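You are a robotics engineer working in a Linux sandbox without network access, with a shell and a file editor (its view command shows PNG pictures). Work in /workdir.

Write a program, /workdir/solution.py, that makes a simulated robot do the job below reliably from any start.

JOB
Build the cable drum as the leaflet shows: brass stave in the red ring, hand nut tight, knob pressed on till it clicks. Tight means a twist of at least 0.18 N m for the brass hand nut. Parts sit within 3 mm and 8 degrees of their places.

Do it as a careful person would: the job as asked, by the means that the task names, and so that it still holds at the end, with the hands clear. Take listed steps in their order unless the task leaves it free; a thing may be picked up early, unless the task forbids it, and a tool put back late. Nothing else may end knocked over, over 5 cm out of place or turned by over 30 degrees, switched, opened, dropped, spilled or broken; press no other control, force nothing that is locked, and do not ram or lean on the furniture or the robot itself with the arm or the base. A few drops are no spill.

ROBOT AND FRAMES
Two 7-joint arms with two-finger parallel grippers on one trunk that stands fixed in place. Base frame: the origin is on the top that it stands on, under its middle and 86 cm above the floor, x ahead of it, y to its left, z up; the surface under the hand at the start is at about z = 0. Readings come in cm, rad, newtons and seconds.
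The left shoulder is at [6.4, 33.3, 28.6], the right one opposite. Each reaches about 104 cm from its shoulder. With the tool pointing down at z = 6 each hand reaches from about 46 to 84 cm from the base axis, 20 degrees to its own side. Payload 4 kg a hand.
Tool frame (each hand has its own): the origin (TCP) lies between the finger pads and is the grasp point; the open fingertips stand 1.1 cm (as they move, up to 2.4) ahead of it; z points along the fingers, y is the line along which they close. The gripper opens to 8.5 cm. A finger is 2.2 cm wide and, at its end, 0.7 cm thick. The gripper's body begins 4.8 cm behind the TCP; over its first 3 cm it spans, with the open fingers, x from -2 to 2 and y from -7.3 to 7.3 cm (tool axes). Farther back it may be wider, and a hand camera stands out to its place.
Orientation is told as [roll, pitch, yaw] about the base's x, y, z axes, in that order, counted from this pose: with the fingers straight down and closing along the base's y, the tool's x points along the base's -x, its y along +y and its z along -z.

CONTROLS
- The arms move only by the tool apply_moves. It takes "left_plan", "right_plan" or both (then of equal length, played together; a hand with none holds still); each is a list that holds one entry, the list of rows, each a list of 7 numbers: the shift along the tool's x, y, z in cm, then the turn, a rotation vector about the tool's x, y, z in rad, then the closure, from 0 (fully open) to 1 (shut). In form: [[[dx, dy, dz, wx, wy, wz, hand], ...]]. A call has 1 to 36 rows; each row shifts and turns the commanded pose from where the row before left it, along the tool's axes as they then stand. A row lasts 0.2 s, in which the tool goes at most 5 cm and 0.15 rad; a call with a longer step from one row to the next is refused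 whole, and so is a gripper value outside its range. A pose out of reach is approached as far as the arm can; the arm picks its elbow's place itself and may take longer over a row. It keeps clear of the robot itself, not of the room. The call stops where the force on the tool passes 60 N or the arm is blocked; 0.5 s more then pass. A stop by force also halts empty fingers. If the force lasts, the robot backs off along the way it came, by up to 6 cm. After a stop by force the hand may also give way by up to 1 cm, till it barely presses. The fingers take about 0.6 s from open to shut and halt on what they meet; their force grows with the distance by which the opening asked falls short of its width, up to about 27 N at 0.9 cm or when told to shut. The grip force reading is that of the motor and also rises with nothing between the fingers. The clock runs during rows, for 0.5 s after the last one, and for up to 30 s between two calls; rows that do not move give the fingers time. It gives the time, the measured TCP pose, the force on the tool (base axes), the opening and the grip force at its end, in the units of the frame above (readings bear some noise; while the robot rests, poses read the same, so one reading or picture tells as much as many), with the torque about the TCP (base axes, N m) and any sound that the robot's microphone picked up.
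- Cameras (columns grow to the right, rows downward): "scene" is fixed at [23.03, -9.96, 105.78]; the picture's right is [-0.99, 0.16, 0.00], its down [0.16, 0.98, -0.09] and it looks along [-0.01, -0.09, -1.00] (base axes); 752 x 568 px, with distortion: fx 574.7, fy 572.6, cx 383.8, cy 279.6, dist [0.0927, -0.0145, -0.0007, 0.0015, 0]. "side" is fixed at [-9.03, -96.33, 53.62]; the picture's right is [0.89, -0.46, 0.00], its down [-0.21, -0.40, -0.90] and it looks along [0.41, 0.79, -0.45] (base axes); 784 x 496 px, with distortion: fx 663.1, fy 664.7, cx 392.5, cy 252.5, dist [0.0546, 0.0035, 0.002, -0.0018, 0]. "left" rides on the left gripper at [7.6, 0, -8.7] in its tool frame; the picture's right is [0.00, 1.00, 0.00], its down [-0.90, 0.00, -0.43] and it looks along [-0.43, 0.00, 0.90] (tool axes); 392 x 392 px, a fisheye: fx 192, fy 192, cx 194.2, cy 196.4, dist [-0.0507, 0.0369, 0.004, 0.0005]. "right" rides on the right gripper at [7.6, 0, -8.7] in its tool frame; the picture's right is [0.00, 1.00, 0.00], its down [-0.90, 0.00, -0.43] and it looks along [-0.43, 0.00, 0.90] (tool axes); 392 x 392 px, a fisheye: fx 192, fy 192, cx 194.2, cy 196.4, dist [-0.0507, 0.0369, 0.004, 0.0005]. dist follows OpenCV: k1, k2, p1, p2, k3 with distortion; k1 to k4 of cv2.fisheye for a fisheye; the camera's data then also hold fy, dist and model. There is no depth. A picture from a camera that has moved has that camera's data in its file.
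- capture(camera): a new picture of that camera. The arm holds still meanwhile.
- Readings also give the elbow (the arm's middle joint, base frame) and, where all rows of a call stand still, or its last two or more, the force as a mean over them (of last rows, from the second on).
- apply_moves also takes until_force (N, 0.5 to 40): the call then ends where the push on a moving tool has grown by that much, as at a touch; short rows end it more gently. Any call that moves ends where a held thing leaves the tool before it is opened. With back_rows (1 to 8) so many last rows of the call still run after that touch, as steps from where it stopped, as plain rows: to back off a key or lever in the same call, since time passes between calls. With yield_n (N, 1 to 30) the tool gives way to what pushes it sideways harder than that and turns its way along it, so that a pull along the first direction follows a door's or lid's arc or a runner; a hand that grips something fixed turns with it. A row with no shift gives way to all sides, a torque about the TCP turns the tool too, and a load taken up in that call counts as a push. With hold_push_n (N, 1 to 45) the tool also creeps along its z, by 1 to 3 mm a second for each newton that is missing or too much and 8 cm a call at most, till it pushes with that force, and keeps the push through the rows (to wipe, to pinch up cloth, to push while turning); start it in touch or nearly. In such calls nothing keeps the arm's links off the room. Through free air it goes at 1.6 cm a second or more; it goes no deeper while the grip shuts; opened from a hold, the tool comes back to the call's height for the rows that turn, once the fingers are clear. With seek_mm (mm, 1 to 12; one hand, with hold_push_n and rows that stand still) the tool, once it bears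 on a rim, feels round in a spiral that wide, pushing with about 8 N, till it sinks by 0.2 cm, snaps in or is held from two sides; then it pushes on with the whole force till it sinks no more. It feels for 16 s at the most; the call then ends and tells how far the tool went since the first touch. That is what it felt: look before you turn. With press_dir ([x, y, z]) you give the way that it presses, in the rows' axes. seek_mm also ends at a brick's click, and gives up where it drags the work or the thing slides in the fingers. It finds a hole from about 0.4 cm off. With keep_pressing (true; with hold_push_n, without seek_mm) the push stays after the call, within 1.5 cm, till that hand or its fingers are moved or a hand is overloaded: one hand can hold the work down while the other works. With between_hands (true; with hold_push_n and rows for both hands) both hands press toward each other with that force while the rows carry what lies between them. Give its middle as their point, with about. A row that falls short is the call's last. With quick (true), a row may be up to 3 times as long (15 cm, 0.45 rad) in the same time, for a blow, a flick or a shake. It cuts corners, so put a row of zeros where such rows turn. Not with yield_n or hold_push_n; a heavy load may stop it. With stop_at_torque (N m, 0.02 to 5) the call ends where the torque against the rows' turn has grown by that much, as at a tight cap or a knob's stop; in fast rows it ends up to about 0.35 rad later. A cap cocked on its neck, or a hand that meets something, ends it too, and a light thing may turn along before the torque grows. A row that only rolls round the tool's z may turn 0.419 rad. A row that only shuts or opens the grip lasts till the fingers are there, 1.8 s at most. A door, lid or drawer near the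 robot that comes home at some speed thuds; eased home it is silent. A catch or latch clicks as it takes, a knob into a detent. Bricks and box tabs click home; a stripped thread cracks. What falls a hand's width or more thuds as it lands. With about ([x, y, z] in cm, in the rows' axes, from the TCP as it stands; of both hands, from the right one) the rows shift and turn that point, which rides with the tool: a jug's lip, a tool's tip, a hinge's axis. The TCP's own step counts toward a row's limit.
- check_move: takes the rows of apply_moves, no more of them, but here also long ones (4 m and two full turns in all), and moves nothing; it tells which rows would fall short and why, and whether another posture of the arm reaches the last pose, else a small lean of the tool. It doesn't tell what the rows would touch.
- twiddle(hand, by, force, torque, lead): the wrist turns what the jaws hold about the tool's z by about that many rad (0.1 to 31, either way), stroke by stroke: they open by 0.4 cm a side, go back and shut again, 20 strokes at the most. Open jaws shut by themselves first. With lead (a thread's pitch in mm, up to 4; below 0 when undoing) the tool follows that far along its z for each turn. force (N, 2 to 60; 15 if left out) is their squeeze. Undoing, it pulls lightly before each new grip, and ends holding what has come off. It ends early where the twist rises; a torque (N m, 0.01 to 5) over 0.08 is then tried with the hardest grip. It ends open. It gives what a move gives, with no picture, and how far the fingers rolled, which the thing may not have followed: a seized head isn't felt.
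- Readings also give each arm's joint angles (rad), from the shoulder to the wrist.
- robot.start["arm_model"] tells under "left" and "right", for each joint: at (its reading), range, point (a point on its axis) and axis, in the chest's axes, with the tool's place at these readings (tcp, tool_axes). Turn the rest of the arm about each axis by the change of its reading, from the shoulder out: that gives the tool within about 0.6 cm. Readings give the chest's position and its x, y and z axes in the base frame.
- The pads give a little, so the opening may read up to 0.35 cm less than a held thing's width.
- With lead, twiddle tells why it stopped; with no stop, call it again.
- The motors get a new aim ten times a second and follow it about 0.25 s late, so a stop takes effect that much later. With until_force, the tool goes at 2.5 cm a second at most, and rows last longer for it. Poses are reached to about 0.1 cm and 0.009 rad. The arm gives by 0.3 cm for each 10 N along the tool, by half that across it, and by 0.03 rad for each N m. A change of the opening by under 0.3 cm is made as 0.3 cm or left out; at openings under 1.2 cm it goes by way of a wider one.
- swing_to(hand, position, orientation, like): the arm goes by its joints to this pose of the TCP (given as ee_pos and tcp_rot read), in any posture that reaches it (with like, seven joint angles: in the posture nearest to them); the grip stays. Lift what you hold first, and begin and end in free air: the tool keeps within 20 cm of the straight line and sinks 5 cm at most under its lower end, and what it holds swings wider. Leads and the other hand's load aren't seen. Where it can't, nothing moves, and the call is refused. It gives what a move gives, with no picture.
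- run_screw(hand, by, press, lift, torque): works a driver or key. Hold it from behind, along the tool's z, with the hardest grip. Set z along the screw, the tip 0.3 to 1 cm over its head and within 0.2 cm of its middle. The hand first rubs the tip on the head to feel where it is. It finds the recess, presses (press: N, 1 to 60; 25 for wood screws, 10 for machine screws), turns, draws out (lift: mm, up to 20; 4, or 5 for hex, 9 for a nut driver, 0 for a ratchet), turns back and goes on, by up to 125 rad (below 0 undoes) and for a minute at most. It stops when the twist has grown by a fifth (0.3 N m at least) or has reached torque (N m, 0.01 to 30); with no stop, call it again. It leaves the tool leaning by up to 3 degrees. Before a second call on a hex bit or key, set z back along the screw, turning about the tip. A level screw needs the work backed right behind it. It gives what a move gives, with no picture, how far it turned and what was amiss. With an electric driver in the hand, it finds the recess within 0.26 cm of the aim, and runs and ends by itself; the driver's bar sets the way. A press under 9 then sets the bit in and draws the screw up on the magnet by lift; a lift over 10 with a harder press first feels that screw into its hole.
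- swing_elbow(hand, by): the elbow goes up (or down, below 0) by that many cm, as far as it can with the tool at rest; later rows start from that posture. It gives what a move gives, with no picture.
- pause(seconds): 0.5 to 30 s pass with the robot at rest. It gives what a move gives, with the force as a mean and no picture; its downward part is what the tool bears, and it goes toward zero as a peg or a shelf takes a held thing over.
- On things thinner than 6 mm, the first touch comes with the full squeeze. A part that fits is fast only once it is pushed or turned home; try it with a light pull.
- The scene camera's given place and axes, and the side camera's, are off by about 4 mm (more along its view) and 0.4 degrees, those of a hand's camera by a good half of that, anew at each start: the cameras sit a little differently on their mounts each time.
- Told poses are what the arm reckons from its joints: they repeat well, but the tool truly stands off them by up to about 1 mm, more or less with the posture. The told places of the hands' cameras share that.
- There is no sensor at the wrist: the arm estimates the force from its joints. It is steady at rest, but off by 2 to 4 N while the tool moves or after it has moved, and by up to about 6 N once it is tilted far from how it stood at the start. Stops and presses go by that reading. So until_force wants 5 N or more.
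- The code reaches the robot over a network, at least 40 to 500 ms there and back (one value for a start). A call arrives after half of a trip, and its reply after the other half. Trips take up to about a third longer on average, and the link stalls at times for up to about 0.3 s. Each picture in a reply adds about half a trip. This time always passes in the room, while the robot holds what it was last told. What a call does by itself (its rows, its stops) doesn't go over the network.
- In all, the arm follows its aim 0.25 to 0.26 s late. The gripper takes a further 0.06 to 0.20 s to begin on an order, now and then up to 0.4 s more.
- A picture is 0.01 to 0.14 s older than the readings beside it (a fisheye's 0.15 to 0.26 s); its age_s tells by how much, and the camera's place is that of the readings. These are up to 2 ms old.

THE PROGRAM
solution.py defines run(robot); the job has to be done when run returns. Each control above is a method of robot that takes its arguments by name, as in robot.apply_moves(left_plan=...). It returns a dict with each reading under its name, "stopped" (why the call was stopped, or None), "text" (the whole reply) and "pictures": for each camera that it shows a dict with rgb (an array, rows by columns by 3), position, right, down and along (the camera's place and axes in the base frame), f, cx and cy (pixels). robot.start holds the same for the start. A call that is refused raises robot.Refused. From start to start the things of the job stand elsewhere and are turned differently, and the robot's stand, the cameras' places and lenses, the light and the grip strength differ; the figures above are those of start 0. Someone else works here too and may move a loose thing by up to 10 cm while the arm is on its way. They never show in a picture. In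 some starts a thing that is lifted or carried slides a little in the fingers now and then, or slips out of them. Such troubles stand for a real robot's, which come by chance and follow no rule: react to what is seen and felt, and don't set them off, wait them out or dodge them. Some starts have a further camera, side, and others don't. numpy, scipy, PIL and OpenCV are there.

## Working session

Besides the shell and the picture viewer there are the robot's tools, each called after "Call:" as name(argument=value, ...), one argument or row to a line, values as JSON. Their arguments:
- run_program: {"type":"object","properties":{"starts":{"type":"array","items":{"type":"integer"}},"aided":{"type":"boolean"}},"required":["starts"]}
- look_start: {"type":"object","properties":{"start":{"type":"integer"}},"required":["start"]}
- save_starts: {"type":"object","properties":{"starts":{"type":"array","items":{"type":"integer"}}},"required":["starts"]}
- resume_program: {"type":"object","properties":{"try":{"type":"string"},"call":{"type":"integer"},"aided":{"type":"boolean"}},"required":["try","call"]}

Start 0 reads:
time: 0.0
left_ee_pos: [37.27, -5.01, 26.63]
left_tcp_rot: [0.0, 0.0, 0.0]
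left_wrist_force: [0.0, 0.0, 0.0]
left_torque: [0.0, 0.0, 0.0]
left_finger_gap: 8.52
left_grasp_force: 0.0
left_joint angles: [0.951, 0.466, 0.113, 1.381, -0.052, 1.297, 2.306]
left_elbow: [17.51, 17.91, 66.09]
right_ee_pos: [42.13, -55.82, 32.93]
right_tcp_rot: [0.0, 0.0, 0.0]
right_wrist_force: [0.0, 0.0, 0.0]
right_torque: [0.0, 0.0, 0.0]
right_finger_gap: 8.52
right_grasp_force: 0.2
right_joint angles: [-0.195, 0.295, 0.513, 1.466, -0.145, 1.417, -2.429]
right_elbow: [18.2, -35.98, 68.8]
chest position: [0.0, 0.01, 28.58]
chest axes: [[1.0, 0.0004, 0.0], [-0.0004, 1.0, 0.0], [0.0, 0.0, 1.0]]
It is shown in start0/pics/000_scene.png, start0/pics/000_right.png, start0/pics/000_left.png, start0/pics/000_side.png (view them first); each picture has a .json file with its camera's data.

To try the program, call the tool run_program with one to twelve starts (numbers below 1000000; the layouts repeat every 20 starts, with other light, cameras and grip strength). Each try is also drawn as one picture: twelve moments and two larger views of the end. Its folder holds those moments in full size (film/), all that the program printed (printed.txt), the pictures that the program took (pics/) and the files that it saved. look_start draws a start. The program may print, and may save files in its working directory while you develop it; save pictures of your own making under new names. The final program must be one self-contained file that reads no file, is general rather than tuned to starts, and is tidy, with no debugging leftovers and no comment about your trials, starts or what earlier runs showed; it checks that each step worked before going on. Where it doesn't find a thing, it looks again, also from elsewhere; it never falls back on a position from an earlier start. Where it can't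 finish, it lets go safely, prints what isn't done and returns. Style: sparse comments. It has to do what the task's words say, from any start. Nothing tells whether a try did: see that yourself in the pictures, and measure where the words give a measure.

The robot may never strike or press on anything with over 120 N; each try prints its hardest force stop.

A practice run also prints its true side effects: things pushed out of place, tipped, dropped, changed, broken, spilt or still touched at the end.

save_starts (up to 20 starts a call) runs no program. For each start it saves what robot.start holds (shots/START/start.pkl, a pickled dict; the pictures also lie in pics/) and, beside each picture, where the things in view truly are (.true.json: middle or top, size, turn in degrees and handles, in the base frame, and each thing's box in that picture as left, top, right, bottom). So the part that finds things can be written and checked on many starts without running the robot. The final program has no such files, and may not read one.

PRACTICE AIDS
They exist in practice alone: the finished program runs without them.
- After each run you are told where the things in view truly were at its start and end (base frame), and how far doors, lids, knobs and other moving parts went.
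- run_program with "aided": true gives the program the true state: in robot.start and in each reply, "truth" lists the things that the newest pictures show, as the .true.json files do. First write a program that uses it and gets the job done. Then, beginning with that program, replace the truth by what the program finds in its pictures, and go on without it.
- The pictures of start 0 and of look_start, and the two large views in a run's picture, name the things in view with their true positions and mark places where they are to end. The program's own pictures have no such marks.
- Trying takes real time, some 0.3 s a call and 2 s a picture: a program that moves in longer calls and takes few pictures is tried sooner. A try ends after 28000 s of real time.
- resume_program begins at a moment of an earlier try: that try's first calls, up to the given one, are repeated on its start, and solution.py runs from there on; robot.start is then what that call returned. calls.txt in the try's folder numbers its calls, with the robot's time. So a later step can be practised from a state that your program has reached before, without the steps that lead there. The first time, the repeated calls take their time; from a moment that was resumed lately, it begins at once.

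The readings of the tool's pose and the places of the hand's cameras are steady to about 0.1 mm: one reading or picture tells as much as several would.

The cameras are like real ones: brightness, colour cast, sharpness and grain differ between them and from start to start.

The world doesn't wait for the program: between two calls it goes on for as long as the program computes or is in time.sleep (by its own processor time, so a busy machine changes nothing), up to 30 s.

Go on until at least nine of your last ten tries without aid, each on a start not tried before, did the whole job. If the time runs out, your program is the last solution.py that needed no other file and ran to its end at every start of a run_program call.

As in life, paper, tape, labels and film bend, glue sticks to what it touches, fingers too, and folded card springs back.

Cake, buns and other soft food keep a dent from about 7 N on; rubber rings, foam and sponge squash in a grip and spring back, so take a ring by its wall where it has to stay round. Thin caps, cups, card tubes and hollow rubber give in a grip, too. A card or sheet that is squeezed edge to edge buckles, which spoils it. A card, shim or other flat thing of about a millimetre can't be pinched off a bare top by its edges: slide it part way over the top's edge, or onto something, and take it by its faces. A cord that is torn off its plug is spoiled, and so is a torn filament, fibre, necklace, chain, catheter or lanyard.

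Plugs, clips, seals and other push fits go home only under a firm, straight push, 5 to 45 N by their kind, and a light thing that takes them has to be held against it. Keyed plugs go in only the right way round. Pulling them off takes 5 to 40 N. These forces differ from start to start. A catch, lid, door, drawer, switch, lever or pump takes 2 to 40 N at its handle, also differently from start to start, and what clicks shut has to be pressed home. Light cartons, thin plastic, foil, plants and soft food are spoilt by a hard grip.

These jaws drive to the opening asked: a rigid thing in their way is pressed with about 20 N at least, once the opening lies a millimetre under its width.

```bash
cd /workdir; ls -laR . | head -50; cat start0/pics/*.json; nproc; python3 -c "import cv2, numpy, scipy; print(cv2.__version__, numpy.__version__, scipy.__version__)"
```

```text
.:
total 16
drwxr-xr-x  4 agent agent 4096 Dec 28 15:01 .
drwxr-xr-x 22 root  root  4096 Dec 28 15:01 ..
drwxr-xr-x  2 agent agent 4096 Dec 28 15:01 pics
drwxr-xr-x  3 agent agent 4096 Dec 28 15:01 start0

./pics:
total 8
drwxr-xr-x 2 agent agent 4096 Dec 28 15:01 .
drwxr-xr-x 4 agent agent 4096 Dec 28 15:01 ..

./start0:
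total 12
drwxr-xr-x 3 agent agent 4096 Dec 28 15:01 .
drwxr-xr-x 4 agent agent 4096 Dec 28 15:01 ..
drwxr-xr-x 2 agent agent 4096 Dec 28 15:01 pics

./start0/pics:
total 1656
drwxr-xr-x 2 agent agent   4096 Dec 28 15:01 .
drwxr-xr-x 3 agent agent   4096 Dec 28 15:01 ..
-rw-r--r-- 1 agent agent    264 Jan  1  1970 000_left.json
-rw-r--r-- 1 agent agent 223471 Jan  1  1970 000_left.png
-rw-r--r-- 1 agent agent    265 Jan  1  1970 000_right.json
-rw-r--r-- 1 agent agent 219991 Jan  1  1970 000_right.png
-rw-r--r-- 1 agent agent    275 Jan  1  1970 000_scene.json
-rw-r--r-- 1 agent agent 621336 Jan  1  1970 000_scene.png
-rw-r--r-- 1 agent agent    272 Jan  1  1970 000_side.json
-rw-r--r-- 1 agent agent 600303 Jan  1  1970 000_side.png
{"position": [29.81, -5.03, 35.34], "right": [-0.0005, 1.0, 0.0017], "down": [0.9028, -0.0002, 0.43], "along": [0.43, 0.0017, -0.9028], "f": 192.0, "cx": 194.2, "cy": 196.4, "fy": 192.0, "dist": [-0.0507, 0.0369, 0.004, 0.0005], "model": "fisheye", "age_s": 0.192}{"position": [34.52, -55.86, 41.64], "right": [-0.0006, 1.0, 0.002], "down": [0.903, -0.0003, 0.4296], "along": [0.4296, 0.002, -0.903], "f": 192.0, "cx": 194.2, "cy": 196.4, "fy": 192.0, "dist": [-0.0507, 0.0369, 0.004, 0.0005], "model": "fisheye", "age_s": 0.179}{"position": [23.03, -9.96, 105.78], "right": [-0.9876, 0.1569, 0.0], "down": [0.1562, 0.9832, -0.0949], "along": [-0.0149, -0.0937, -0.9955], "f": 574.7, "cx": 383.8, "cy": 279.6, "fy": 572.6, "dist": [0.0927, -0.0145, -0.0007, 0.0015, 0], "model": "radial", "age_s": 0.118}{"position": [-9.03, -96.33, 53.62], "right": [0.887, -0.4617, 0.0], "down": [-0.2057, -0.3952, -0.8953], "along": [0.4133, 0.7942, -0.4455], "f": 663.1, "cx": 392.5, "cy": 252.5, "fy": 664.7, "dist": [0.0546, 0.0035, 0.002, -0.0018, 0], "model": "radial",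 "age_s": 0.113}2
4.12.0 2.3.5 1.16.1
```

View /workdir/start0/pics/000_scene.png

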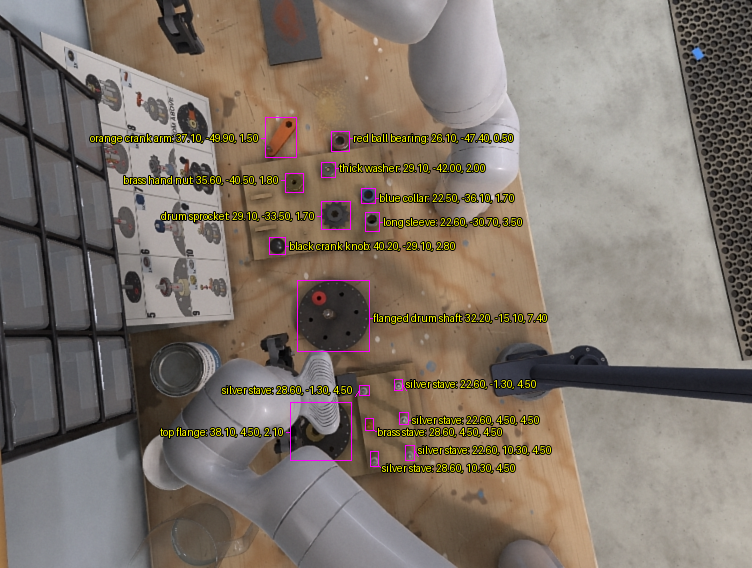

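View /workdir/start0/pics/000_side.png

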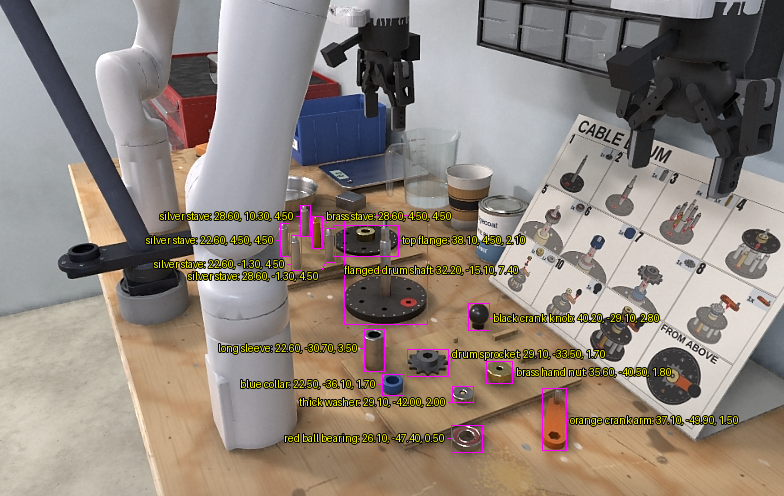

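View /workdir/start0/pics/000_left.png

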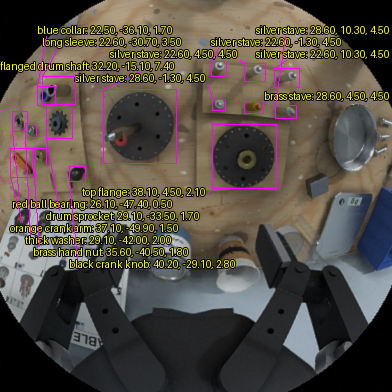

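View /workdir/start0/pics/000_right.png

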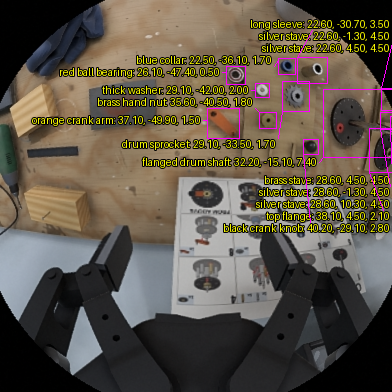

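Call:
save_starts(
  starts=[0,1,2,3,4,5,6,7,8,9,10,11,12,13,14,15,16,17,18,19],
)

```text
shots/0: start.pkl, pics/000_scene.true.json, pics/000_right.true.json, pics/000_left.true.json, pics/000_side.true.json
shots/1: start.pkl, pics/000_scene.true.json, pics/000_right.true.json, pics/000_left.true.json, pics/000_side.true.json
shots/2: start.pkl, pics/000_scene.true.json, pics/000_right.true.json, pics/000_left.true.json, pics/000_side.true.json
shots/3: start.pkl, pics/000_scene.true.json, pics/000_right.true.json, pics/000_left.true.json, pics/000_side.true.json
shots/4: start.pkl, pics/000_scene.true.json, pics/000_right.true.json, pics/000_left.true.json, pics/000_side.true.json
shots/5: start.pkl, pics/000_scene.true.json, pics/000_right.true.json, pics/000_left.true.json, pics/000_side.true.json
shots/6: start.pkl, pics/000_scene.true.json, pics/000_right.true.json, pics/000_left.true.json, pics/000_side.true.json
shots/7: start.pkl, pics/000_scene.true.json, pics/000_right.true.json, pics/000_left.true.json, pics/000_side.true.json
shots/8: start.pkl, pics/000_scene.true.json, pics/000_right.true.json, pics/000_left.true.json, pics/000_side.true.json
shots/9: start.pkl, pics/000_scene.true.json, pics/000_right.true.json, pics/000_left.true.json, pics/000_side.true.json
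shots/10: start.pkl, pics/000_scene.true.json, pics/000_right.true.json, pics/000_left.true.json, pics/000_side.true.json
shots/11: start.pkl, pics/000_scene.true.json, pics/000_right.true.json, pics/000_left.true.json, pics/000_side.true.json
shots/12: start.pkl, pics/000_scene.true.json, pics/000_right.true.json, pics/000_left.true.json, pics/000_side.true.json
shots/13: start.pkl, pics/000_scene.true.json, pics/000_right.true.json, pics/000_left.true.json, pics/000_side.true.json
shots/14: start.pkl, pics/000_scene.true.json, pics/000_right.true.json, pics/000_left.true.json, pics/000_side.true.json
shots/15: start.pkl, pics/000_scene.true.json, pics/000_right.true.json, pics/000_left.true.json, pics/000_side.true.json
shots/16: start.pkl, pics/000_scene.true.json, pics/000_right.true.json, pics/000_left.true.json, pics/000_side.true.json
shots/17: start.pkl, pics/000_scene.true.json, pics/000_right.true.json, pics/000_left.true.json, pics/000_side.true.json
shots/18: start.pkl, pics/000_scene.true.json, pics/000_right.true.json, pics/000_left.true.json, pics/000_side.true.json
shots/19: start.pkl, pics/000_scene.true.json, pics/000_right.true.json, pics/000_left.true.json, pics/000_side.true.json
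```

```bash
cd /workdir; ls -R shots/0 shots/1; cat shots/0/pics/000_scene.true.json; python3 -c "
import pickle
d=pickle.load(open('shots/0/start.pkl','rb'))
for k,v in d.items():
    if k=='pictures':
        for c,p in v.items(): print(c,{a:(b if a!='rgb' else b.shape) for a,b in p.items()})
    else: print(repr(k),v)
"
```

```text
shots/0:
pics
start.pkl

shots/0/pics:
000_left.json
000_left.png
000_left.true.json
000_right.json
000_right.png
000_right.true.json
000_scene.json
000_scene.png
000_scene.true.json
000_side.json
000_side.png
000_side.true.json

shots/1:
pics
start.pkl

shots/1/pics:
000_left.json
000_left.png
000_left.true.json
000_right.json
000_right.png
000_right.true.json
000_scene.json
000_scene.png
000_scene.true.json
000_side.json
000_side.png
000_side.true.json
{"time_s": 0.0, "things": [{"name": "flanged drum shaft", "centre": [32.2, -15.1, 7.4], "size": [13.0, 13.0, 14.7], "yaw": 31.0, "tilt": 0, "foot_top_z": [0.0, 14.7], "box": [297, 280, 369, 351]}, {"name": "brass stave", "centre": [28.6, 4.5, 4.5], "size": [1.4, 1.4, 6.8], "yaw": -90.0, "tilt": 0, "foot_top_z": [1.1, 7.9], "box": [365, 418, 373, 430]}, {"name": "silver stave", "centre": [28.6, -1.3, 4.5], "size": [1.4, 1.4, 6.8], "yaw": -90.0, "tilt": 0, "foot_top_z": [1.1, 7.9], "box": [359, 385, 369, 395]}, {"name": "silver stave", "centre": [22.6, 10.3, 4.5], "size": [1.4, 1.4, 6.8], "yaw": -90.0, "tilt": 0, "foot_top_z": [1.1, 7.9], "box": [405, 445, 414, 460]}, {"name": "silver stave", "centre": [22.6, 4.5, 4.5], "size": [1.4, 1.4, 6.8], "yaw": -90.0, "tilt": 0, "foot_top_z": [1.1, 7.9], "box": [399, 412, 408, 424]}, {"name": "silver stave", "centre": [22.6, -1.3, 4.5], "size": [1.4, 1.4, 6.8], "yaw": -90.0, "tilt": 0, "foot_top_z": [1.1, 7.9], "box": [394, 379, 402, 390]}, {"name":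 "silver stave", "centre": [28.6, 10.3, 4.5], "size": [1.4, 1.4, 6.8], "yaw": -90.0, "tilt": 0, "foot_top_z": [1.1, 7.9], "box": [370, 451, 378, 466]}, {"name": "long sleeve", "centre": [22.6, -30.7, 3.5], "size": [2.6, 2.6, 5.0], "yaw": -90.0, "tilt": 0, "foot_top_z": [1.0, 6.0], "box": [365, 212, 379, 231]}, {"name": "top flange", "centre": [38.1, 4.5, 2.1], "size": [12.0, 12.0, 2.2], "yaw": -90.0, "tilt": 0, "foot_top_z": [1.0, 3.2], "box": [290, 402, 351, 460]}, {"name": "red ball bearing", "centre": [26.1, -47.4, 0.5], "size": [3.5, 3.5, 1.0], "yaw": 111.0, "tilt": 0, "foot_top_z": [0.0, 1.0], "box": [331, 131, 349, 151]}, {"name": "blue collar", "centre": [22.5, -36.1, 1.7], "size": [2.6, 2.6, 1.4], "yaw": 70.0, "tilt": 0, "foot_top_z": [1.0, 2.4], "box": [361, 188, 375, 203]}, {"name": "drum sprocket", "centre": [29.1, -33.5, 1.7], "size": [4.8, 5.5, 1.3], "yaw": -90.0, "tilt": 0, "foot_top_z": [1.0, 2.3], "box": [321, 201, 350, 229]}, {"name": "orange crank arm", "centre": [37.1, -49.9, 1.5], "size": [8.2, 2.8, 2.9], "yaw": 47.0, "tilt": 0, "foot_top_z": [0.0, 2.9], "box": [265, 117, 296, 157]}, {"name": "thick washer", "centre": [29.1, -42.0, 2.0], "size": [2.6, 2.6, 0.4], "yaw": -90.0, "tilt": 0, "foot_top_z": [1.8, 2.2], "box": [321, 162, 335, 177]}, {"name": "brass hand nut", "centre": [35.6, -40.5, 1.8], "size": [3.2, 3.2, 1.6], "yaw": 90.0, "tilt": 0, "foot_top_z": [1.0, 2.6], "box": [285, 173, 303, 192]}, {"name": "black crank knob", "centre": [40.2, -29.1, 2.8], "size": [3.0, 3.0, 3.6], "yaw": 59.0, "tilt": 0, "foot_top_z": [1.0, 4.6], "box": [269, 237, 285, 254]}]}'stopped' None
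'text' time: 0.0
left_ee_pos: [37.27, -5.01, 26.63]
left_tcp_rot: [0.0, 0.0, 0.0]
left_wrist_force: [0.0, 0.0, 0.0]
left_torque: [0.0, 0.0, 0.0]
left_finger_gap: 8.52
left_grasp_force: 0.0
left_joint angles: [0.951, 0.466, 0.113, 1.381, -0.052, 1.297, 2.306]
left_elbow: [17.51, 17.91, 66.09]
right_ee_pos: [42.13, -55.82, 32.93]
right_tcp_rot: [0.0, 0.0, 0.0]
right_wrist_force: [0.0, 0.0, 0.0]
right_torque: [0.0, 0.0, 0.0]
right_finger_gap: 8.52
right_grasp_force: 0.2
right_joint angles: [-0.195, 0.295, 0.513, 1.466, -0.145, 1.417, -2.429]
right_elbow: [18.2, -35.98, 68.8]
chest position: [0.0, 0.01, 28.58]
chest axes: [[1.0, 0.0004, 0.0], [-0.0004, 1.0, 0.0], [0.0, 0.0, 1.0]]
'time' 0.0
'left_ee_pos' [37.27, -5.01, 26.63]
'left_tcp_rot' [0.0, 0.0, 0.0]
'left_wrist_force' [0.0, 0.0, 0.0]
'left_torque' [0.0, 0.0, 0.0]
'left_finger_gap' 8.52
'left_grasp_force' 0.0
'left_joint angles' [0.951, 0.466, 0.113, 1.381, -0.052, 1.297, 2.306]
'left_elbow' [17.51, 17.91, 66.09]
'right_ee_pos' [42.13, -55.82, 32.93]
'right_tcp_rot' [0.0, 0.0, 0.0]
'right_wrist_force' [0.0, 0.0, 0.0]
'right_torque' [0.0, 0.0, 0.0]
'right_finger_gap' 8.52
'right_grasp_force' 0.2
'right_joint angles' [-0.195, 0.295, 0.513, 1.466, -0.145, 1.417, -2.429]
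'right_elbow' [18.2, -35.98, 68.8]
'chest position' [0.0, 0.01, 28.58]
'chest axes' [[1.0, 0.0004, 0.0], [-0.0004, 1.0, 0.0], [0.0, 0.0, 1.0]]
scene {'position': array([ 23.03,  -9.96, 105.78]), 'right': array([-0.9876,  0.1569,  0.    ]), 'down': array([ 0.1562,  0.9832, -0.0949]), 'along': array([-0.0149, -0.0937, -0.9955]), 'f': 574.7, 'cx': 383.8, 'cy': 279.6, 'fy': 572.6, 'dist': array([ 0.0927, -0.0145, -0.0007,  0.0015,  0.    ]), 'model': 'radial', 'age_s': 0.118, 'rgb': (568, 752, 3)}
right {'position': array([ 34.52, -55.86,  41.64]), 'right': array([-6.e-04,  1.e+00,  2.e-03]), 'down': array([ 9.030e-01, -3.000e-04,  4.296e-01]), 'along': array([ 0.4296,  0.002 , -0.903 ]), 'f': 192.0, 'cx': 194.2, 'cy': 196.4, 'fy': 192.0, 'dist': array([-0.0507,  0.0369,  0.004 ,  0.0005]), 'model': 'fisheye', 'age_s': 0.179, 'rgb': (392, 392, 3)}
left {'position': array([29.81, -5.03, 35.34]), 'right': array([-5.0e-04,  1.0e+00,  1.7e-03]), 'down': array([ 9.028e-01, -2.000e-04,  4.300e-01]), 'along': array([ 0.43  ,  0.0017, -0.9028]), 'f': 192.0, 'cx': 194.2, 'cy': 196.4, 'fy': 192.0, 'dist': array([-0.0507,  0.0369,  0.004 ,  0.0005]), 'model': 'fisheye', 'age_s': 0.192, 'rgb': (392, 392, 3)}
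side {'position': array([ -9.03, -96.33,  53.62]), 'right': array([ 0.887 , -0.4617,  0.    ]), 'down': array([-0.2057, -0.3952, -0.8953]), 'along': array([ 0.4133,  0.7942, -0.4455]), 'f': 663.1, 'cx': 392.5, 'cy': 252.5, 'fy': 664.7, 'dist': array([ 0.0546,  0.0035,  0.002 , -0.0018,  0.    ]), 'model': 'radial', 'age_s': 0.113, 'rgb': (496, 784, 3)}
'arm_model' {'left': {'at': [0.95068, 0.46653, 0.11292, 1.38125, -0.05288, 1.29626, 2.3061], 'range': [[-3.05433, 3.05433], [-2.19911, 2.19911], [-3.05433, 3.05433], [0.03491, 2.53073], [-3.05433, 3.05433], [-2.04204, 2.04204], [-3.05433, 3.05433]], 'point': [[6.0, 33.0, -12.83], [6.44, 33.31, 0.0], [12.46, 25.98, 18.79], [17.48, 17.86, 37.55], [30.46, 2.56, 31.88], [37.29, -5.02, 29.01], [37.28, -5.04, 12.26]], 'axis': [[0.0, 0.0, -1.0], [0.8138, 0.5811, 0.0], [0.2614, -0.3661, 0.8931], [0.7501, 0.6593, 0.0507], [0.6458, -0.7139, -0.2707], [0.7416, 0.6709, -0.0001], [0.0002, -0.0004, -1.0]], 'slides': [False, False, False, False, False, False, False], 'tcp': [37.28, -5.04, -1.94], 'tool_axes': [[-1.0, -0.0001, -0.0002], [-0.0001, 1.0, -0.0004], [0.0002, -0.0004, -1.0]]}, 'right': {'at': [-0.19495, 0.29496, 0.51365, 1.46677, -0.14504, 1.41756, -2.42932], 'range': [[-3.05433, 3.05433], [-2.19911, 2.19911], [-3.05433, 3.05433], [0.03491, 2.53073], [-3.05433, 3.05433], [-2.04204, 2.04204], [-3.05433, 3.05433]], 'point': [[6.0, -33.0, -12.83], [5.9, -33.53, 0.0], [11.77, -35.34, 20.13], [18.17, -36.04, 40.17], [34.17, -49.01, 36.9], [42.1, -55.84, 35.29], [42.12, -55.83, 18.54]], 'axis': [[0.0, 0.0, 1.0], [0.1938, 0.9811, 0.0], [-0.2852, 0.0563, -0.9568], [0.6299, 0.7634, -0.1428], [-0.7481, 0.6458, 0.1524], [0.6535, 0.7569, 0.0001], [-0.0001, 0.0001, 1.0]], 'slides': [False, False, False, False, False, False, False], 'tcp': [42.12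, -55.83, 4.34], 'tool_axes': [[-1.0, -0.0001, -0.0001], [0.0, 1.0, -0.0001], [0.0001, -0.0001, -1.0]]}}
```

Call:
look_start(
  start=1,
)

```text
time: 0.0
left_ee_pos: [35.65, 51.57, 34.43]
left_tcp_rot: [0.0, 0.0, 0.0]
left_wrist_force: [0.0, 0.0, 0.0]
left_torque: [0.0, 0.0, 0.0]
left_finger_gap: 8.52
left_grasp_force: 0.1
left_joint angles: [-0.122, 0.091, 0.49, 1.651, -0.044, 1.41, -2.524]
left_elbow: [10.0, 34.08, 70.49]
right_ee_pos: [37.29, 5.2, 33.92]
right_tcp_rot: [0.002, 0.0, 0.0]
right_wrist_force: [0.0, 0.0, 0.0]
right_torque: [0.0, 0.0, 0.0]
right_finger_gap: 8.52
right_grasp_force: 0.1
right_joint angles: [0.888, 0.44, 0.012, 1.187, -0.005, 1.513, 2.264]
right_elbow: [17.69, -19.4, 66.6]
chest position: [-0.0, -0.01, 28.57]
chest axes: [[1.0, -0.0002, 0.0], [0.0002, 1.0, 0.0], [0.0, 0.0, 1.0]]
pictures: runs/002_start1/pics/000_scene.png, runs/002_start1/pics/000_right.png, runs/002_start1/pics/000_left.png, runs/002_start1/pics/000_side.png
```

View /workdir/runs/002_start1/pics/000_scene.png

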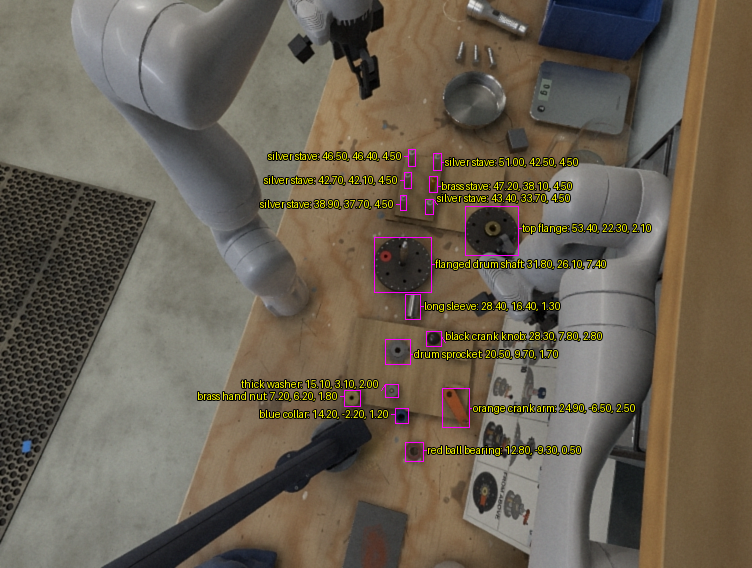

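View /workdir/runs/002_start1/pics/000_side.png

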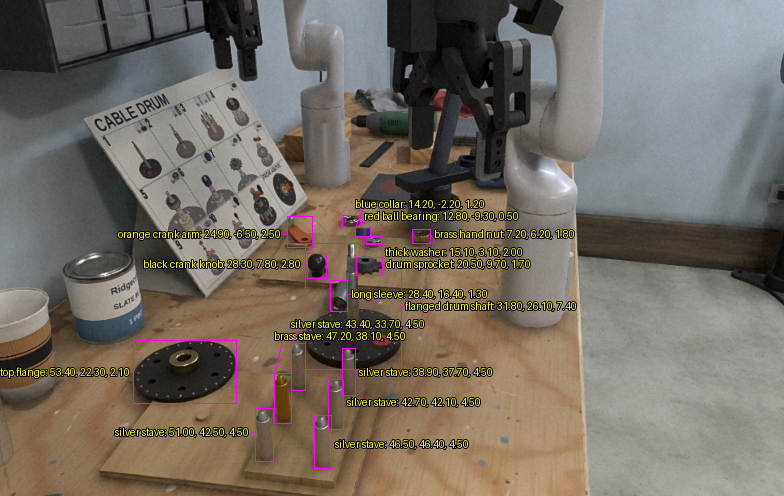

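```bash
cd /workdir; mkdir -p w; cat > w/list.py <<'E'
import json,glob,pickle
for s in range(20):
    d=pickle.load(open(f'shots/{s}/start.pkl','rb'))
    T={}
    for f in glob.glob(f'shots/{s}/pics/*.true.json'):
        for t in json.load(open(f))['things']:
            T[(t['name'],tuple(t['centre']))]=t
    print('==',s,d['left_ee_pos'],d['right_ee_pos'],list(d['pictures']), d['pictures']['scene']['position'], d['chest position'])
    for k in sorted(T):
        t=T[k]
        print('   ',t['name'],t['centre'],t['size'],t['yaw'],t['tilt'],t['foot_top_z'],{a:b for a,b in t.items() if a not in('name','centre','size','yaw','tilt','foot_top_z','box')})
E
python3 w/list.py | head -150
```

```text
== 0 [37.27, -5.01, 26.63] [42.13, -55.82, 32.93] ['scene', 'right', 'left', 'side'] [ 23.03  -9.96 105.78] [0.0, 0.01, 28.58]
    black crank knob [40.2, -29.1, 2.8] [3.0, 3.0, 3.6] 59.0 0 [1.0, 4.6] {}
    blue collar [22.5, -36.1, 1.7] [2.6, 2.6, 1.4] 70.0 0 [1.0, 2.4] {}
    brass hand nut [35.6, -40.5, 1.8] [3.2, 3.2, 1.6] 90.0 0 [1.0, 2.6] {}
    brass stave [28.6, 4.5, 4.5] [1.4, 1.4, 6.8] -90.0 0 [1.1, 7.9] {}
    drum sprocket [29.1, -33.5, 1.7] [4.8, 5.5, 1.3] -90.0 0 [1.0, 2.3] {}
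    flanged drum shaft [32.2, -15.1, 7.4] [13.0, 13.0, 14.7] 31.0 0 [0.0, 14.7] {}
    long sleeve [22.6, -30.7, 3.5] [2.6, 2.6, 5.0] -90.0 0 [1.0, 6.0] {}
    orange crank arm [37.1, -49.9, 1.5] [8.2, 2.8, 2.9] 47.0 0 [0.0, 2.9] {}
    red ball bearing [26.1, -47.4, 0.5] [3.5, 3.5, 1.0] 111.0 0 [0.0, 1.0] {}
    silver stave [22.6, -1.3, 4.5] [1.4, 1.4, 6.8] -90.0 0 [1.1, 7.9] {}
    silver stave [22.6, 4.5, 4.5] [1.4, 1.4, 6.8] -90.0 0 [1.1, 7.9] {}
    silver stave [22.6, 10.3, 4.5] [1.4, 1.4, 6.8] -90.0 0 [1.1, 7.9] {}
    silver stave [28.6, -1.3, 4.5] [1.4, 1.4, 6.8] -90.0 0 [1.1, 7.9] {}
    silver stave [28.6, 10.3, 4.5] [1.4, 1.4, 6.8] -90.0 0 [1.1, 7.9] {}
    thick washer [29.1, -42.0, 2.0] [2.6, 2.6, 0.4] -90.0 0 [1.8, 2.2] {}
    top flange [38.1, 4.5, 2.1] [12.0, 12.0, 2.2] -90.0 0 [1.0, 3.2] {}
== 1 [35.65, 51.57, 34.43] [37.29, 5.2, 33.92] ['scene', 'right', 'left', 'side'] [ 11.01  -0.29 104.11] [-0.0, -0.01, 28.57]
    black crank knob [28.3, 7.8, 2.8] [3.0, 3.0, 3.6] -3.0 0 [1.0, 4.6] {}
    blue collar [14.2, -2.2, 1.2] [2.6, 2.6, 1.4] -86.0 27 [-0.2, 2.7] {}
    brass hand nut [7.2, 6.2, 1.8] [3.2, 3.2, 1.6] -7.0 0 [1.0, 2.6] {}
    brass stave [47.2, 38.1, 4.5] [1.4, 1.4, 6.8] -131.0 0 [1.1, 7.9] {}
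    drum sprocket [20.5, 9.7, 1.7] [4.8, 5.5, 1.3] -130.0 0 [1.0, 2.3] {}
    flanged drum shaft [31.8, 26.1, 7.4] [13.0, 13.0, 14.7] -145.0 0 [0.0, 14.7] {}
    long sleeve [28.4, 16.4, 1.3] [2.6, 2.6, 5.0] -40.0 90 [-0.1, 2.7] {}
    orange crank arm [24.9, -6.5, 2.5] [8.2, 2.8, 2.9] -93.0 0 [1.0, 3.9] {}
    red ball bearing [12.8, -9.3, 0.5] [3.5, 3.5, 1.0] 167.0 0 [0.0, 1.0] {}
    silver stave [38.9, 37.7, 4.5] [1.4, 1.4, 6.8] -131.0 0 [1.1, 7.9] {}
    silver stave [42.7, 42.1, 4.5] [1.4, 1.4, 6.8] -131.0 0 [1.1, 7.9] {}
    silver stave [43.4, 33.7, 4.5] [1.4, 1.4, 6.8] -131.0 0 [1.1, 7.9] {}
    silver stave [46.5, 46.4, 4.5] [1.4, 1.4, 6.8] -131.0 0 [1.1, 7.9] {}
    silver stave [51.0, 42.5, 4.5] [1.4, 1.4, 6.8] -131.0 0 [1.1, 7.9] {}
    thick washer [15.1, 3.1, 2.0] [2.6, 2.6, 0.4] -130.0 0 [1.8, 2.2] {}
    top flange [53.4, 22.3, 2.1] [12.0, 12.0, 2.2] 38.0 0 [1.0, 3.2] {}
== 2 [41.83, 62.51, 27.52] [36.96, 7.0, 22.59] ['scene', 'right', 'left', 'side'] [ -3.76  24.64 101.13] [-0.03, 0.0, 28.59]
    black crank knob [37.3, 7.6, 2.8] [3.0, 3.0, 3.6] -25.0 0 [1.0, 4.6] {}
    blue collar [12.5, 8.9, 1.7] [2.6, 2.6, 1.4] -160.0 0 [1.0, 2.4] {}
    brass hand nut [12.9, -0.2, 0.8] [3.2, 3.2, 1.6] -78.0 0 [0.0, 1.6] {}
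    brass stave [51.3, 40.1, 4.5] [1.4, 1.4, 6.8] -128.0 0 [1.1, 7.9] {}
    drum sprocket [30.1, 14.3, 1.7] [4.8, 5.5, 1.3] 138.0 0 [1.0, 2.3] {}
    flanged drum shaft [32.6, 28.6, 7.4] [13.0, 13.0, 14.7] -130.0 0 [0.0, 14.7] {}
    long sleeve [23.0, 26.8, 1.3] [2.6, 2.6, 5.0] -11.0 90 [-0.3, 2.9] {}
    orange crank arm [23.2, -3.0, 2.5] [8.2, 2.8, 2.9] 66.0 0 [1.0, 3.9] {}
    red ball bearing [17.9, 15.3, 1.5] [3.5, 3.5, 1.0] -137.0 0 [1.0, 2.0] {}
    silver stave [43.0, 39.2, 4.5] [1.4, 1.4, 6.8] -128.0 0 [1.1, 7.9] {}
    silver stave [46.6, 43.8, 4.5] [1.4, 1.4, 6.8] -128.0 0 [1.1, 7.9] {}
    silver stave [47.8, 35.5, 4.5] [1.4, 1.4, 6.8] -128.0 0 [1.1, 7.9] {}
    silver stave [50.1, 48.3, 4.5] [1.4, 1.4, 6.8] -128.0 0 [1.1, 7.9] {}
    silver stave [54.9, 44.7, 4.5] [1.4, 1.4, 6.8] -128.0 0 [1.1, 7.9] {}
    thick washer [18.4, 6.8, 2.0] [2.6, 2.6, 0.4] -137.0 0 [1.8, 2.2] {}
    top flange [58.3, 24.8, 2.1] [12.0, 12.0, 2.2] 144.0 0 [1.0, 3.2] {}
== 3 [42.43, 64.19, 27.97] [37.5, 2.82, 28.06] ['scene', 'right', 'left', 'side'] [  8.85  27.11 109.43] [-0.01, -0.01, 28.57]
    black crank knob [43.6, 7.7, 1.5] [3.0, 3.0, 3.6] -100.0 104 [-0.7, 3.7] {}
    blue collar [9.1, 0.2, 0.7] [2.6, 2.6, 1.4] 172.0 0 [0.0, 1.4] {}
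    brass hand nut [21.6, -7.6, 1.8] [3.2, 3.2, 1.6] 176.0 0 [1.0, 2.6] {}
    brass stave [49.1, 35.2, 4.5] [1.4, 1.4, 6.8] -133.0 0 [1.1, 7.9] {}
    drum sprocket [22.9, 8.4, 1.7] [4.8, 5.5, 1.3] -65.0 0 [1.0, 2.3] {}
    flanged drum shaft [36.9, 19.3, 7.4] [13.0, 13.0, 14.7] -127.0 0 [0.0, 14.7] {}
    long sleeve [17.2, 23.6, 1.3] [2.6, 2.6, 5.0] 5.0 90 [-0.3, 2.9] {}
    orange crank arm [16.4, -2.4, 2.5] [8.2, 2.8, 2.9] -121.0 0 [1.0, 3.9] {}
    red ball bearing [10.6, 11.7, 1.3] [3.5, 3.5, 1.0] -86.0 28 [-0.3, 2.9] {}
    silver stave [40.7, 35.1, 4.5] [1.4, 1.4, 6.8] -133.0 0 [1.1, 7.9] {}
    silver stave [44.7, 39.3, 4.5] [1.4, 1.4, 6.8] -133.0 0 [1.1, 7.9] {}
    silver stave [45.1, 31.0, 4.5] [1.4, 1.4, 6.8] -133.0 0 [1.1, 7.9] {}
    silver stave [48.7, 43.5, 4.5] [1.4, 1.4, 6.8] -133.0 0 [1.1, 7.9] {}
    silver stave [53.0, 39.4, 4.5] [1.4, 1.4, 6.8] -133.0 0 [1.1, 7.9] {}
    thick washer [15.4, 1.2, 2.0] [2.6, 2.6, 0.4] -132.0 0 [1.8, 2.2] {}
    top flange [62.7, 31.9, 2.1] [12.0, 12.0, 2.2] 44.0 0 [1.0, 3.2] {}
== 4 [47.01, 53.7, 35.32] [37.1, 6.1, 28.31] ['scene', 'right', 'left', 'side'] [ -7.06  19.27 101.86] [0.01, 0.01, 28.58]
    black crank knob [40.1, 16.0, 1.5] [3.0, 3.0, 3.6] -83.0 104 [-1.0, 4.0] {}
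    blue collar [32.3, 1.3, 1.7] [2.6, 2.6, 1.4] 85.0 0 [1.0, 2.4] {}
    brass hand nut [11.7, 1.0, 0.8] [3.2, 3.2, 1.6] -174.0 0 [0.0, 1.6] {}
    brass stave [49.8, 42.4, 4.5] [1.4, 1.4, 6.8] -126.0 0 [1.1, 7.9] {}
    drum sprocket [24.4, 13.1, 1.7] [4.8, 5.5, 1.3] -133.0 0 [1.0, 2.3] {}
    flanged drum shaft [35.4, 28.1, 7.4] [13.0, 13.0, 14.7] -126.0 0 [0.0, 14.7] {}
    long sleeve [21.6, 19.6, 3.5] [2.6, 2.6, 5.0] -133.0 0 [1.0, 6.0] {}
    orange crank arm [15.5, 17.2, 2.5] [8.2, 2.8, 2.9] 132.0 0 [1.0, 3.9] {}
    red ball bearing [21.1, -0.9, 1.3] [3.5, 3.5, 1.0] 70.0 30 [-0.3, 2.8] {}
    silver stave [41.5, 41.2, 4.5] [1.4, 1.4, 6.8] -126.0 0 [1.1, 7.9] {}
    silver stave [44.9, 45.9, 4.5] [1.4, 1.4, 6.8] -126.0 0 [1.1, 7.9] {}
    silver stave [46.4, 37.7, 4.5] [1.4, 1.4, 6.8] -126.0 0 [1.1, 7.9] {}
    silver stave [48.3, 50.6, 4.5] [1.4, 1.4, 6.8] -126.0 0 [1.1, 7.9] {}
    silver stave [53.2, 47.1, 4.5] [1.4, 1.4, 6.8] -126.0 0 [1.1, 7.9] {}
    thick washer [18.6, 6.9, 2.0] [2.6, 2.6, 0.4] -133.0 0 [1.8, 2.2] {}
    top flange [57.5, 36.8, 2.1] [12.0, 12.0, 2.2] -126.0 0 [1.0, 3.2] {}
== 5 [51.27, 53.35, 25.42] [37.4, 3.45, 32.81] ['scene', 'right', 'left', 'side'] [  5.46  42.88 138.58] [-0.01, 0.0, 28.57]
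    black crank knob [35.9, -1.2, 1.5] [3.0, 3.0, 3.6] -162.0 104 [-0.7, 3.7] {}
    blue collar [10.7, 4.0, 0.7] [2.6, 2.6, 1.4] -73.0 0 [0.0, 1.4] {}
    brass hand nut [26.8, 9.0, 1.8] [3.2, 3.2, 1.6] 35.0 0 [1.0, 2.6] {}
    brass stave [49.0, 41.5, 4.5] [1.4, 1.4, 6.8] -130.0 0 [1.1, 7.9] {}
    drum sprocket [26.7, 19.7, 1.7] [4.8, 5.5, 1.3] 137.0 0 [1.0, 2.3] {}
    flanged drum shaft [41.2, 22.4, 7.4] [13.0, 13.0, 14.7] 33.0 0 [0.0, 14.7] {}
    long sleeve [22.2, 23.1, 3.5] [2.6, 2.6, 5.0] -96.0 0 [1.0, 6.0] {}
    orange crank arm [27.9, -1.9, 2.8] [8.2, 2.8, 2.9] -156.0 7 [0.8, 4.8] {}
    red ball bearing [18.1, -7.9, 0.5] [3.5, 3.5, 1.0] 166.0 0 [0.0, 1.0] {}
    silver stave [40.7, 41.0, 4.5] [1.4, 1.4, 6.8] -130.0 0 [1.1, 7.9] {}
    silver stave [44.5, 45.4, 4.5] [1.4, 1.4, 6.8] -130.0 0 [1.1, 7.9] {}
    silver stave [45.3, 37.1, 4.5] [1.4, 1.4, 6.8] -130.0 0 [1.1, 7.9] {}
    silver stave [48.2, 49.8, 4.5] [1.4, 1.4, 6.8] -130.0 0 [1.1, 7.9] {}
    silver stave [52.8, 45.9, 4.5] [1.4, 1.4, 6.8] -130.0 0 [1.1, 7.9] {}
    thick washer [18.2, 8.3, 2.0] [2.6, 2.6, 0.4] -132.0 0 [1.8, 2.2] {}
    top flange [56.3, 35.3, 2.1] [12.0, 12.0, 2.2] -130.0 0 [1.0, 3.2] {}
== 6 [43.06, 46.26, 24.87] [37.56, 1.9, 27.15] ['scene', 'right', 'left', 'side'] [ 26.58  19.28 105.82] [0.0, 0.01, 28.59]
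    black crank knob [31.5, 13.0, 2.8] [3.0, 3.0, 3.6] -141.0 0 [1.0, 4.6] {}
    blue collar [24.7, -4.7, 1.7] [2.6, 2.6, 1.4] 86.0 0 [1.0, 2.4] {}
    brass hand nut [24.1, 3.1, 1.8] [3.2, 3.2, 1.6] 42.0 0 [1.0, 2.6] {}
    brass stave [52.8, 39.9, 4.5] [1.4, 1.4, 6.8] -138.0 0 [1.1, 7.9] {}
    drum sprocket [24.9, 12.6, 1.7] [4.8, 5.5, 1.3] -138.0 0 [1.0, 2.3] {}
    flanged drum shaft [34.6, 27.2, 7.4] [13.0, 13.0, 14.7] 142.0 0 [0.0, 14.7] {}
    long sleeve [19.6, 20.8, 3.5] [2.6, 2.6, 5.0] 133.0 0 [1.0, 6.0] {}
    orange crank arm [32.1, 1.6, 3.3] [8.2, 2.8, 2.9] 45.0 0 [1.8, 4.7] {}
    red ball bearing [7.1, 6.5, 0.5] [3.5, 3.5, 1.0] -17.0 0 [0.0, 1.0] {}
    silver stave [44.5, 40.4, 4.5] [1.4, 1.4, 6.8] -138.0 0 [1.1, 7.9] {}
    silver stave [48.5, 36.0, 4.5] [1.4, 1.4, 6.8] -138.0 0 [1.1, 7.9] {}
    silver stave [48.8, 44.3, 4.5] [1.4, 1.4, 6.8] -138.0 0 [1.1, 7.9] {}
    silver stave [53.1, 48.2, 4.5] [1.4, 1.4, 6.8] -138.0 0 [1.1, 7.9] {}
    silver stave [57.1, 43.8, 4.5] [1.4, 1.4, 6.8] -138.0 0 [1.1, 7.9] {}
    thick washer [18.6, 6.9, 2.0] [2.6, 2.6, 0.4] -138.0 0 [1.8, 2.2] {}
    top flange [56.4, 24.0, 2.1] [12.0, 12.0, 2.2] 130.0 0 [1.0, 3.2] {}
== 7 [45.21, -8.02, 34.83] [50.89, -53.58, 26.01] ['scene', 'right', 'left', 'side'] [ 19.67  -2.63 106.69] [-0.0, 0.01, 28.58]
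    black crank knob [26.5, -25.7, 1.5] [3.0, 3.0, 3.6] 10.0 104 [-0.7, 3.7] {}
    blue collar [34.7, -48.1, 1.2] [2.6, 2.6, 1.4] -119.0 24 [-0.2, 2.6] {}
    brass hand nut [26.4, -50.3, 0.8] [3.2, 3.2, 1.6] -137.0 0 [0.0, 1.6] {}
    brass stave [30.7, 3.7, 4.5] [1.4, 1.4, 6.8] -92.0 0 [1.1, 7.9] {}
    drum sprocket [22.6, -37.9, 1.7] [4.8, 5.5, 1.3] 170.0 0 [1.0, 2.3] {}
    flanged drum shaft [30.5, -15.9, 7.4] [13.0, 13.0, 14.7] -178.0 0 [0.0, 14.7] {}
    long sleeve [23.4, -26.5, 1.3] [2.6, 2.6, 5.0] -170.0 90 [-0.3, 2.9] {}
    orange crank arm [40.5, -42.5, 2.9] [8.2, 2.8, 2.9] -48.0 7 [0.9, 4.9] {}
    red ball bearing [19.5, -46.4, 1.5] [3.5, 3.5, 1.0] -53.0 0 [1.0, 2.0] {}
    silver stave [24.5, -1.9, 4.5] [1.4, 1.4, 6.8] -92.0 0 [1.1, 7.9] {}
    silver stave [24.7, 3.9, 4.5] [1.4, 1.4, 6.8] -92.0 0 [1.1, 7.9] {}
    silver stave [24.9, 9.7, 4.5] [1.4, 1.4, 6.8] -92.0 0 [1.1, 7.9] {}
    silver stave [30.5, -2.1, 4.5] [1.4, 1.4, 6.8] -92.0 0 [1.1, 7.9] {}
    silver stave [30.9, 9.5, 4.5] [1.4, 1.4, 6.8] -92.0 0 [1.1, 7.9] {}
    thick washer [27.8, -44.5, 2.0] [2.6, 2.6, 0.4] -79.0 0 [1.8, 2.2] {}
    top flange [40.2, 3.4, 2.1] [12.0, 12.0, 2.2] -92.0 0 [1.0, 3.2] {}
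== 8 [42.36, 46.23, 35.07] [37.54, 2.31, 27.83] ['scene', 'right', 'left', 'side'] [ 10.22   9.85 104.43] [-0.0, -0.01, 28.6]
    black crank knob [30.2, 6.7, 2.8] [3.0, 3.0, 3.6] -81.0 0 [1.0, 4.6] {}
    blue collar [13.3, 12.2, 1.7] [2.6, 2.6, 1.4] 104.0 0 [1.0, 2.4] {}
    brass hand nut [16.2, 2.7, 1.0] [3.2, 3.2, 1.6] 20.0 15 [-0.3, 2.3] {}
    brass stave [54.1, 39.6, 4.5] [1.4, 1.4, 6.8] -130.0 0 [1.1, 7.9] {}
    drum sprocket [26.3, 13.9, 1.7] [4.8, 5.5, 1.3] -126.0 0 [1.0, 2.3] {}
    flanged drum shaft [31.3, 29.9, 7.4] [13.0, 13.0, 14.7] 76.0 0 [0.0, 14.7] {}
    long sleeve [23.7, 20.7, 3.5] [2.6, 2.6, 5.0] -31.0 0 [1.0, 6.0] {}
    orange crank arm [33.0, 1.8, 3.3] [8.2, 2.8, 2.9] -135.0 0 [1.8, 4.7] {}
    red ball bearing [23.5, -2.3, 1.5] [3.5, 3.5, 1.0] -98.0 0 [1.0, 2.0] {}
    silver stave [45.8, 39.0, 4.5] [1.4, 1.4, 6.8] -130.0 0 [1.1, 7.9] {}
    silver stave [49.6, 43.5, 4.5] [1.4, 1.4, 6.8] -130.0 0 [1.1, 7.9] {}
    silver stave [50.4, 35.2, 4.5] [1.4, 1.4, 6.8] -130.0 0 [1.1, 7.9] {}
    silver stave [53.3, 47.9, 4.5] [1.4, 1.4, 6.8] -130.0 0 [1.1, 7.9] {}Traceback (most recent call last):
  File "/workdir/w/list.py", line 11, in <module>
    print('   ',t['name'],t['centre'],t['size'],t['yaw'],t['tilt'],t['foot_top_z'],{a:b for a,b in t.items() if a not in('name','centre','size','yaw','tilt','foot_top_z','box')})
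    ~~~~~^^^^^^^^^^^^^^^^^^^^^^^^^^^^^^^^^^^^^^^^^^^^^^^^^^^^^^^^^^^^^^^^^^^^^^^^^^^^^^^^^^^^^^^^^^^^^^^^^^^^^^^^^^^^^^^^^^^^^^^^^^^^^^^^^^^^^^^^^^^^^^^^^^^^^^^^^^^^^^^^^^^^^^^^^
BrokenPipeError: [Errno 32] Broken pipe
```

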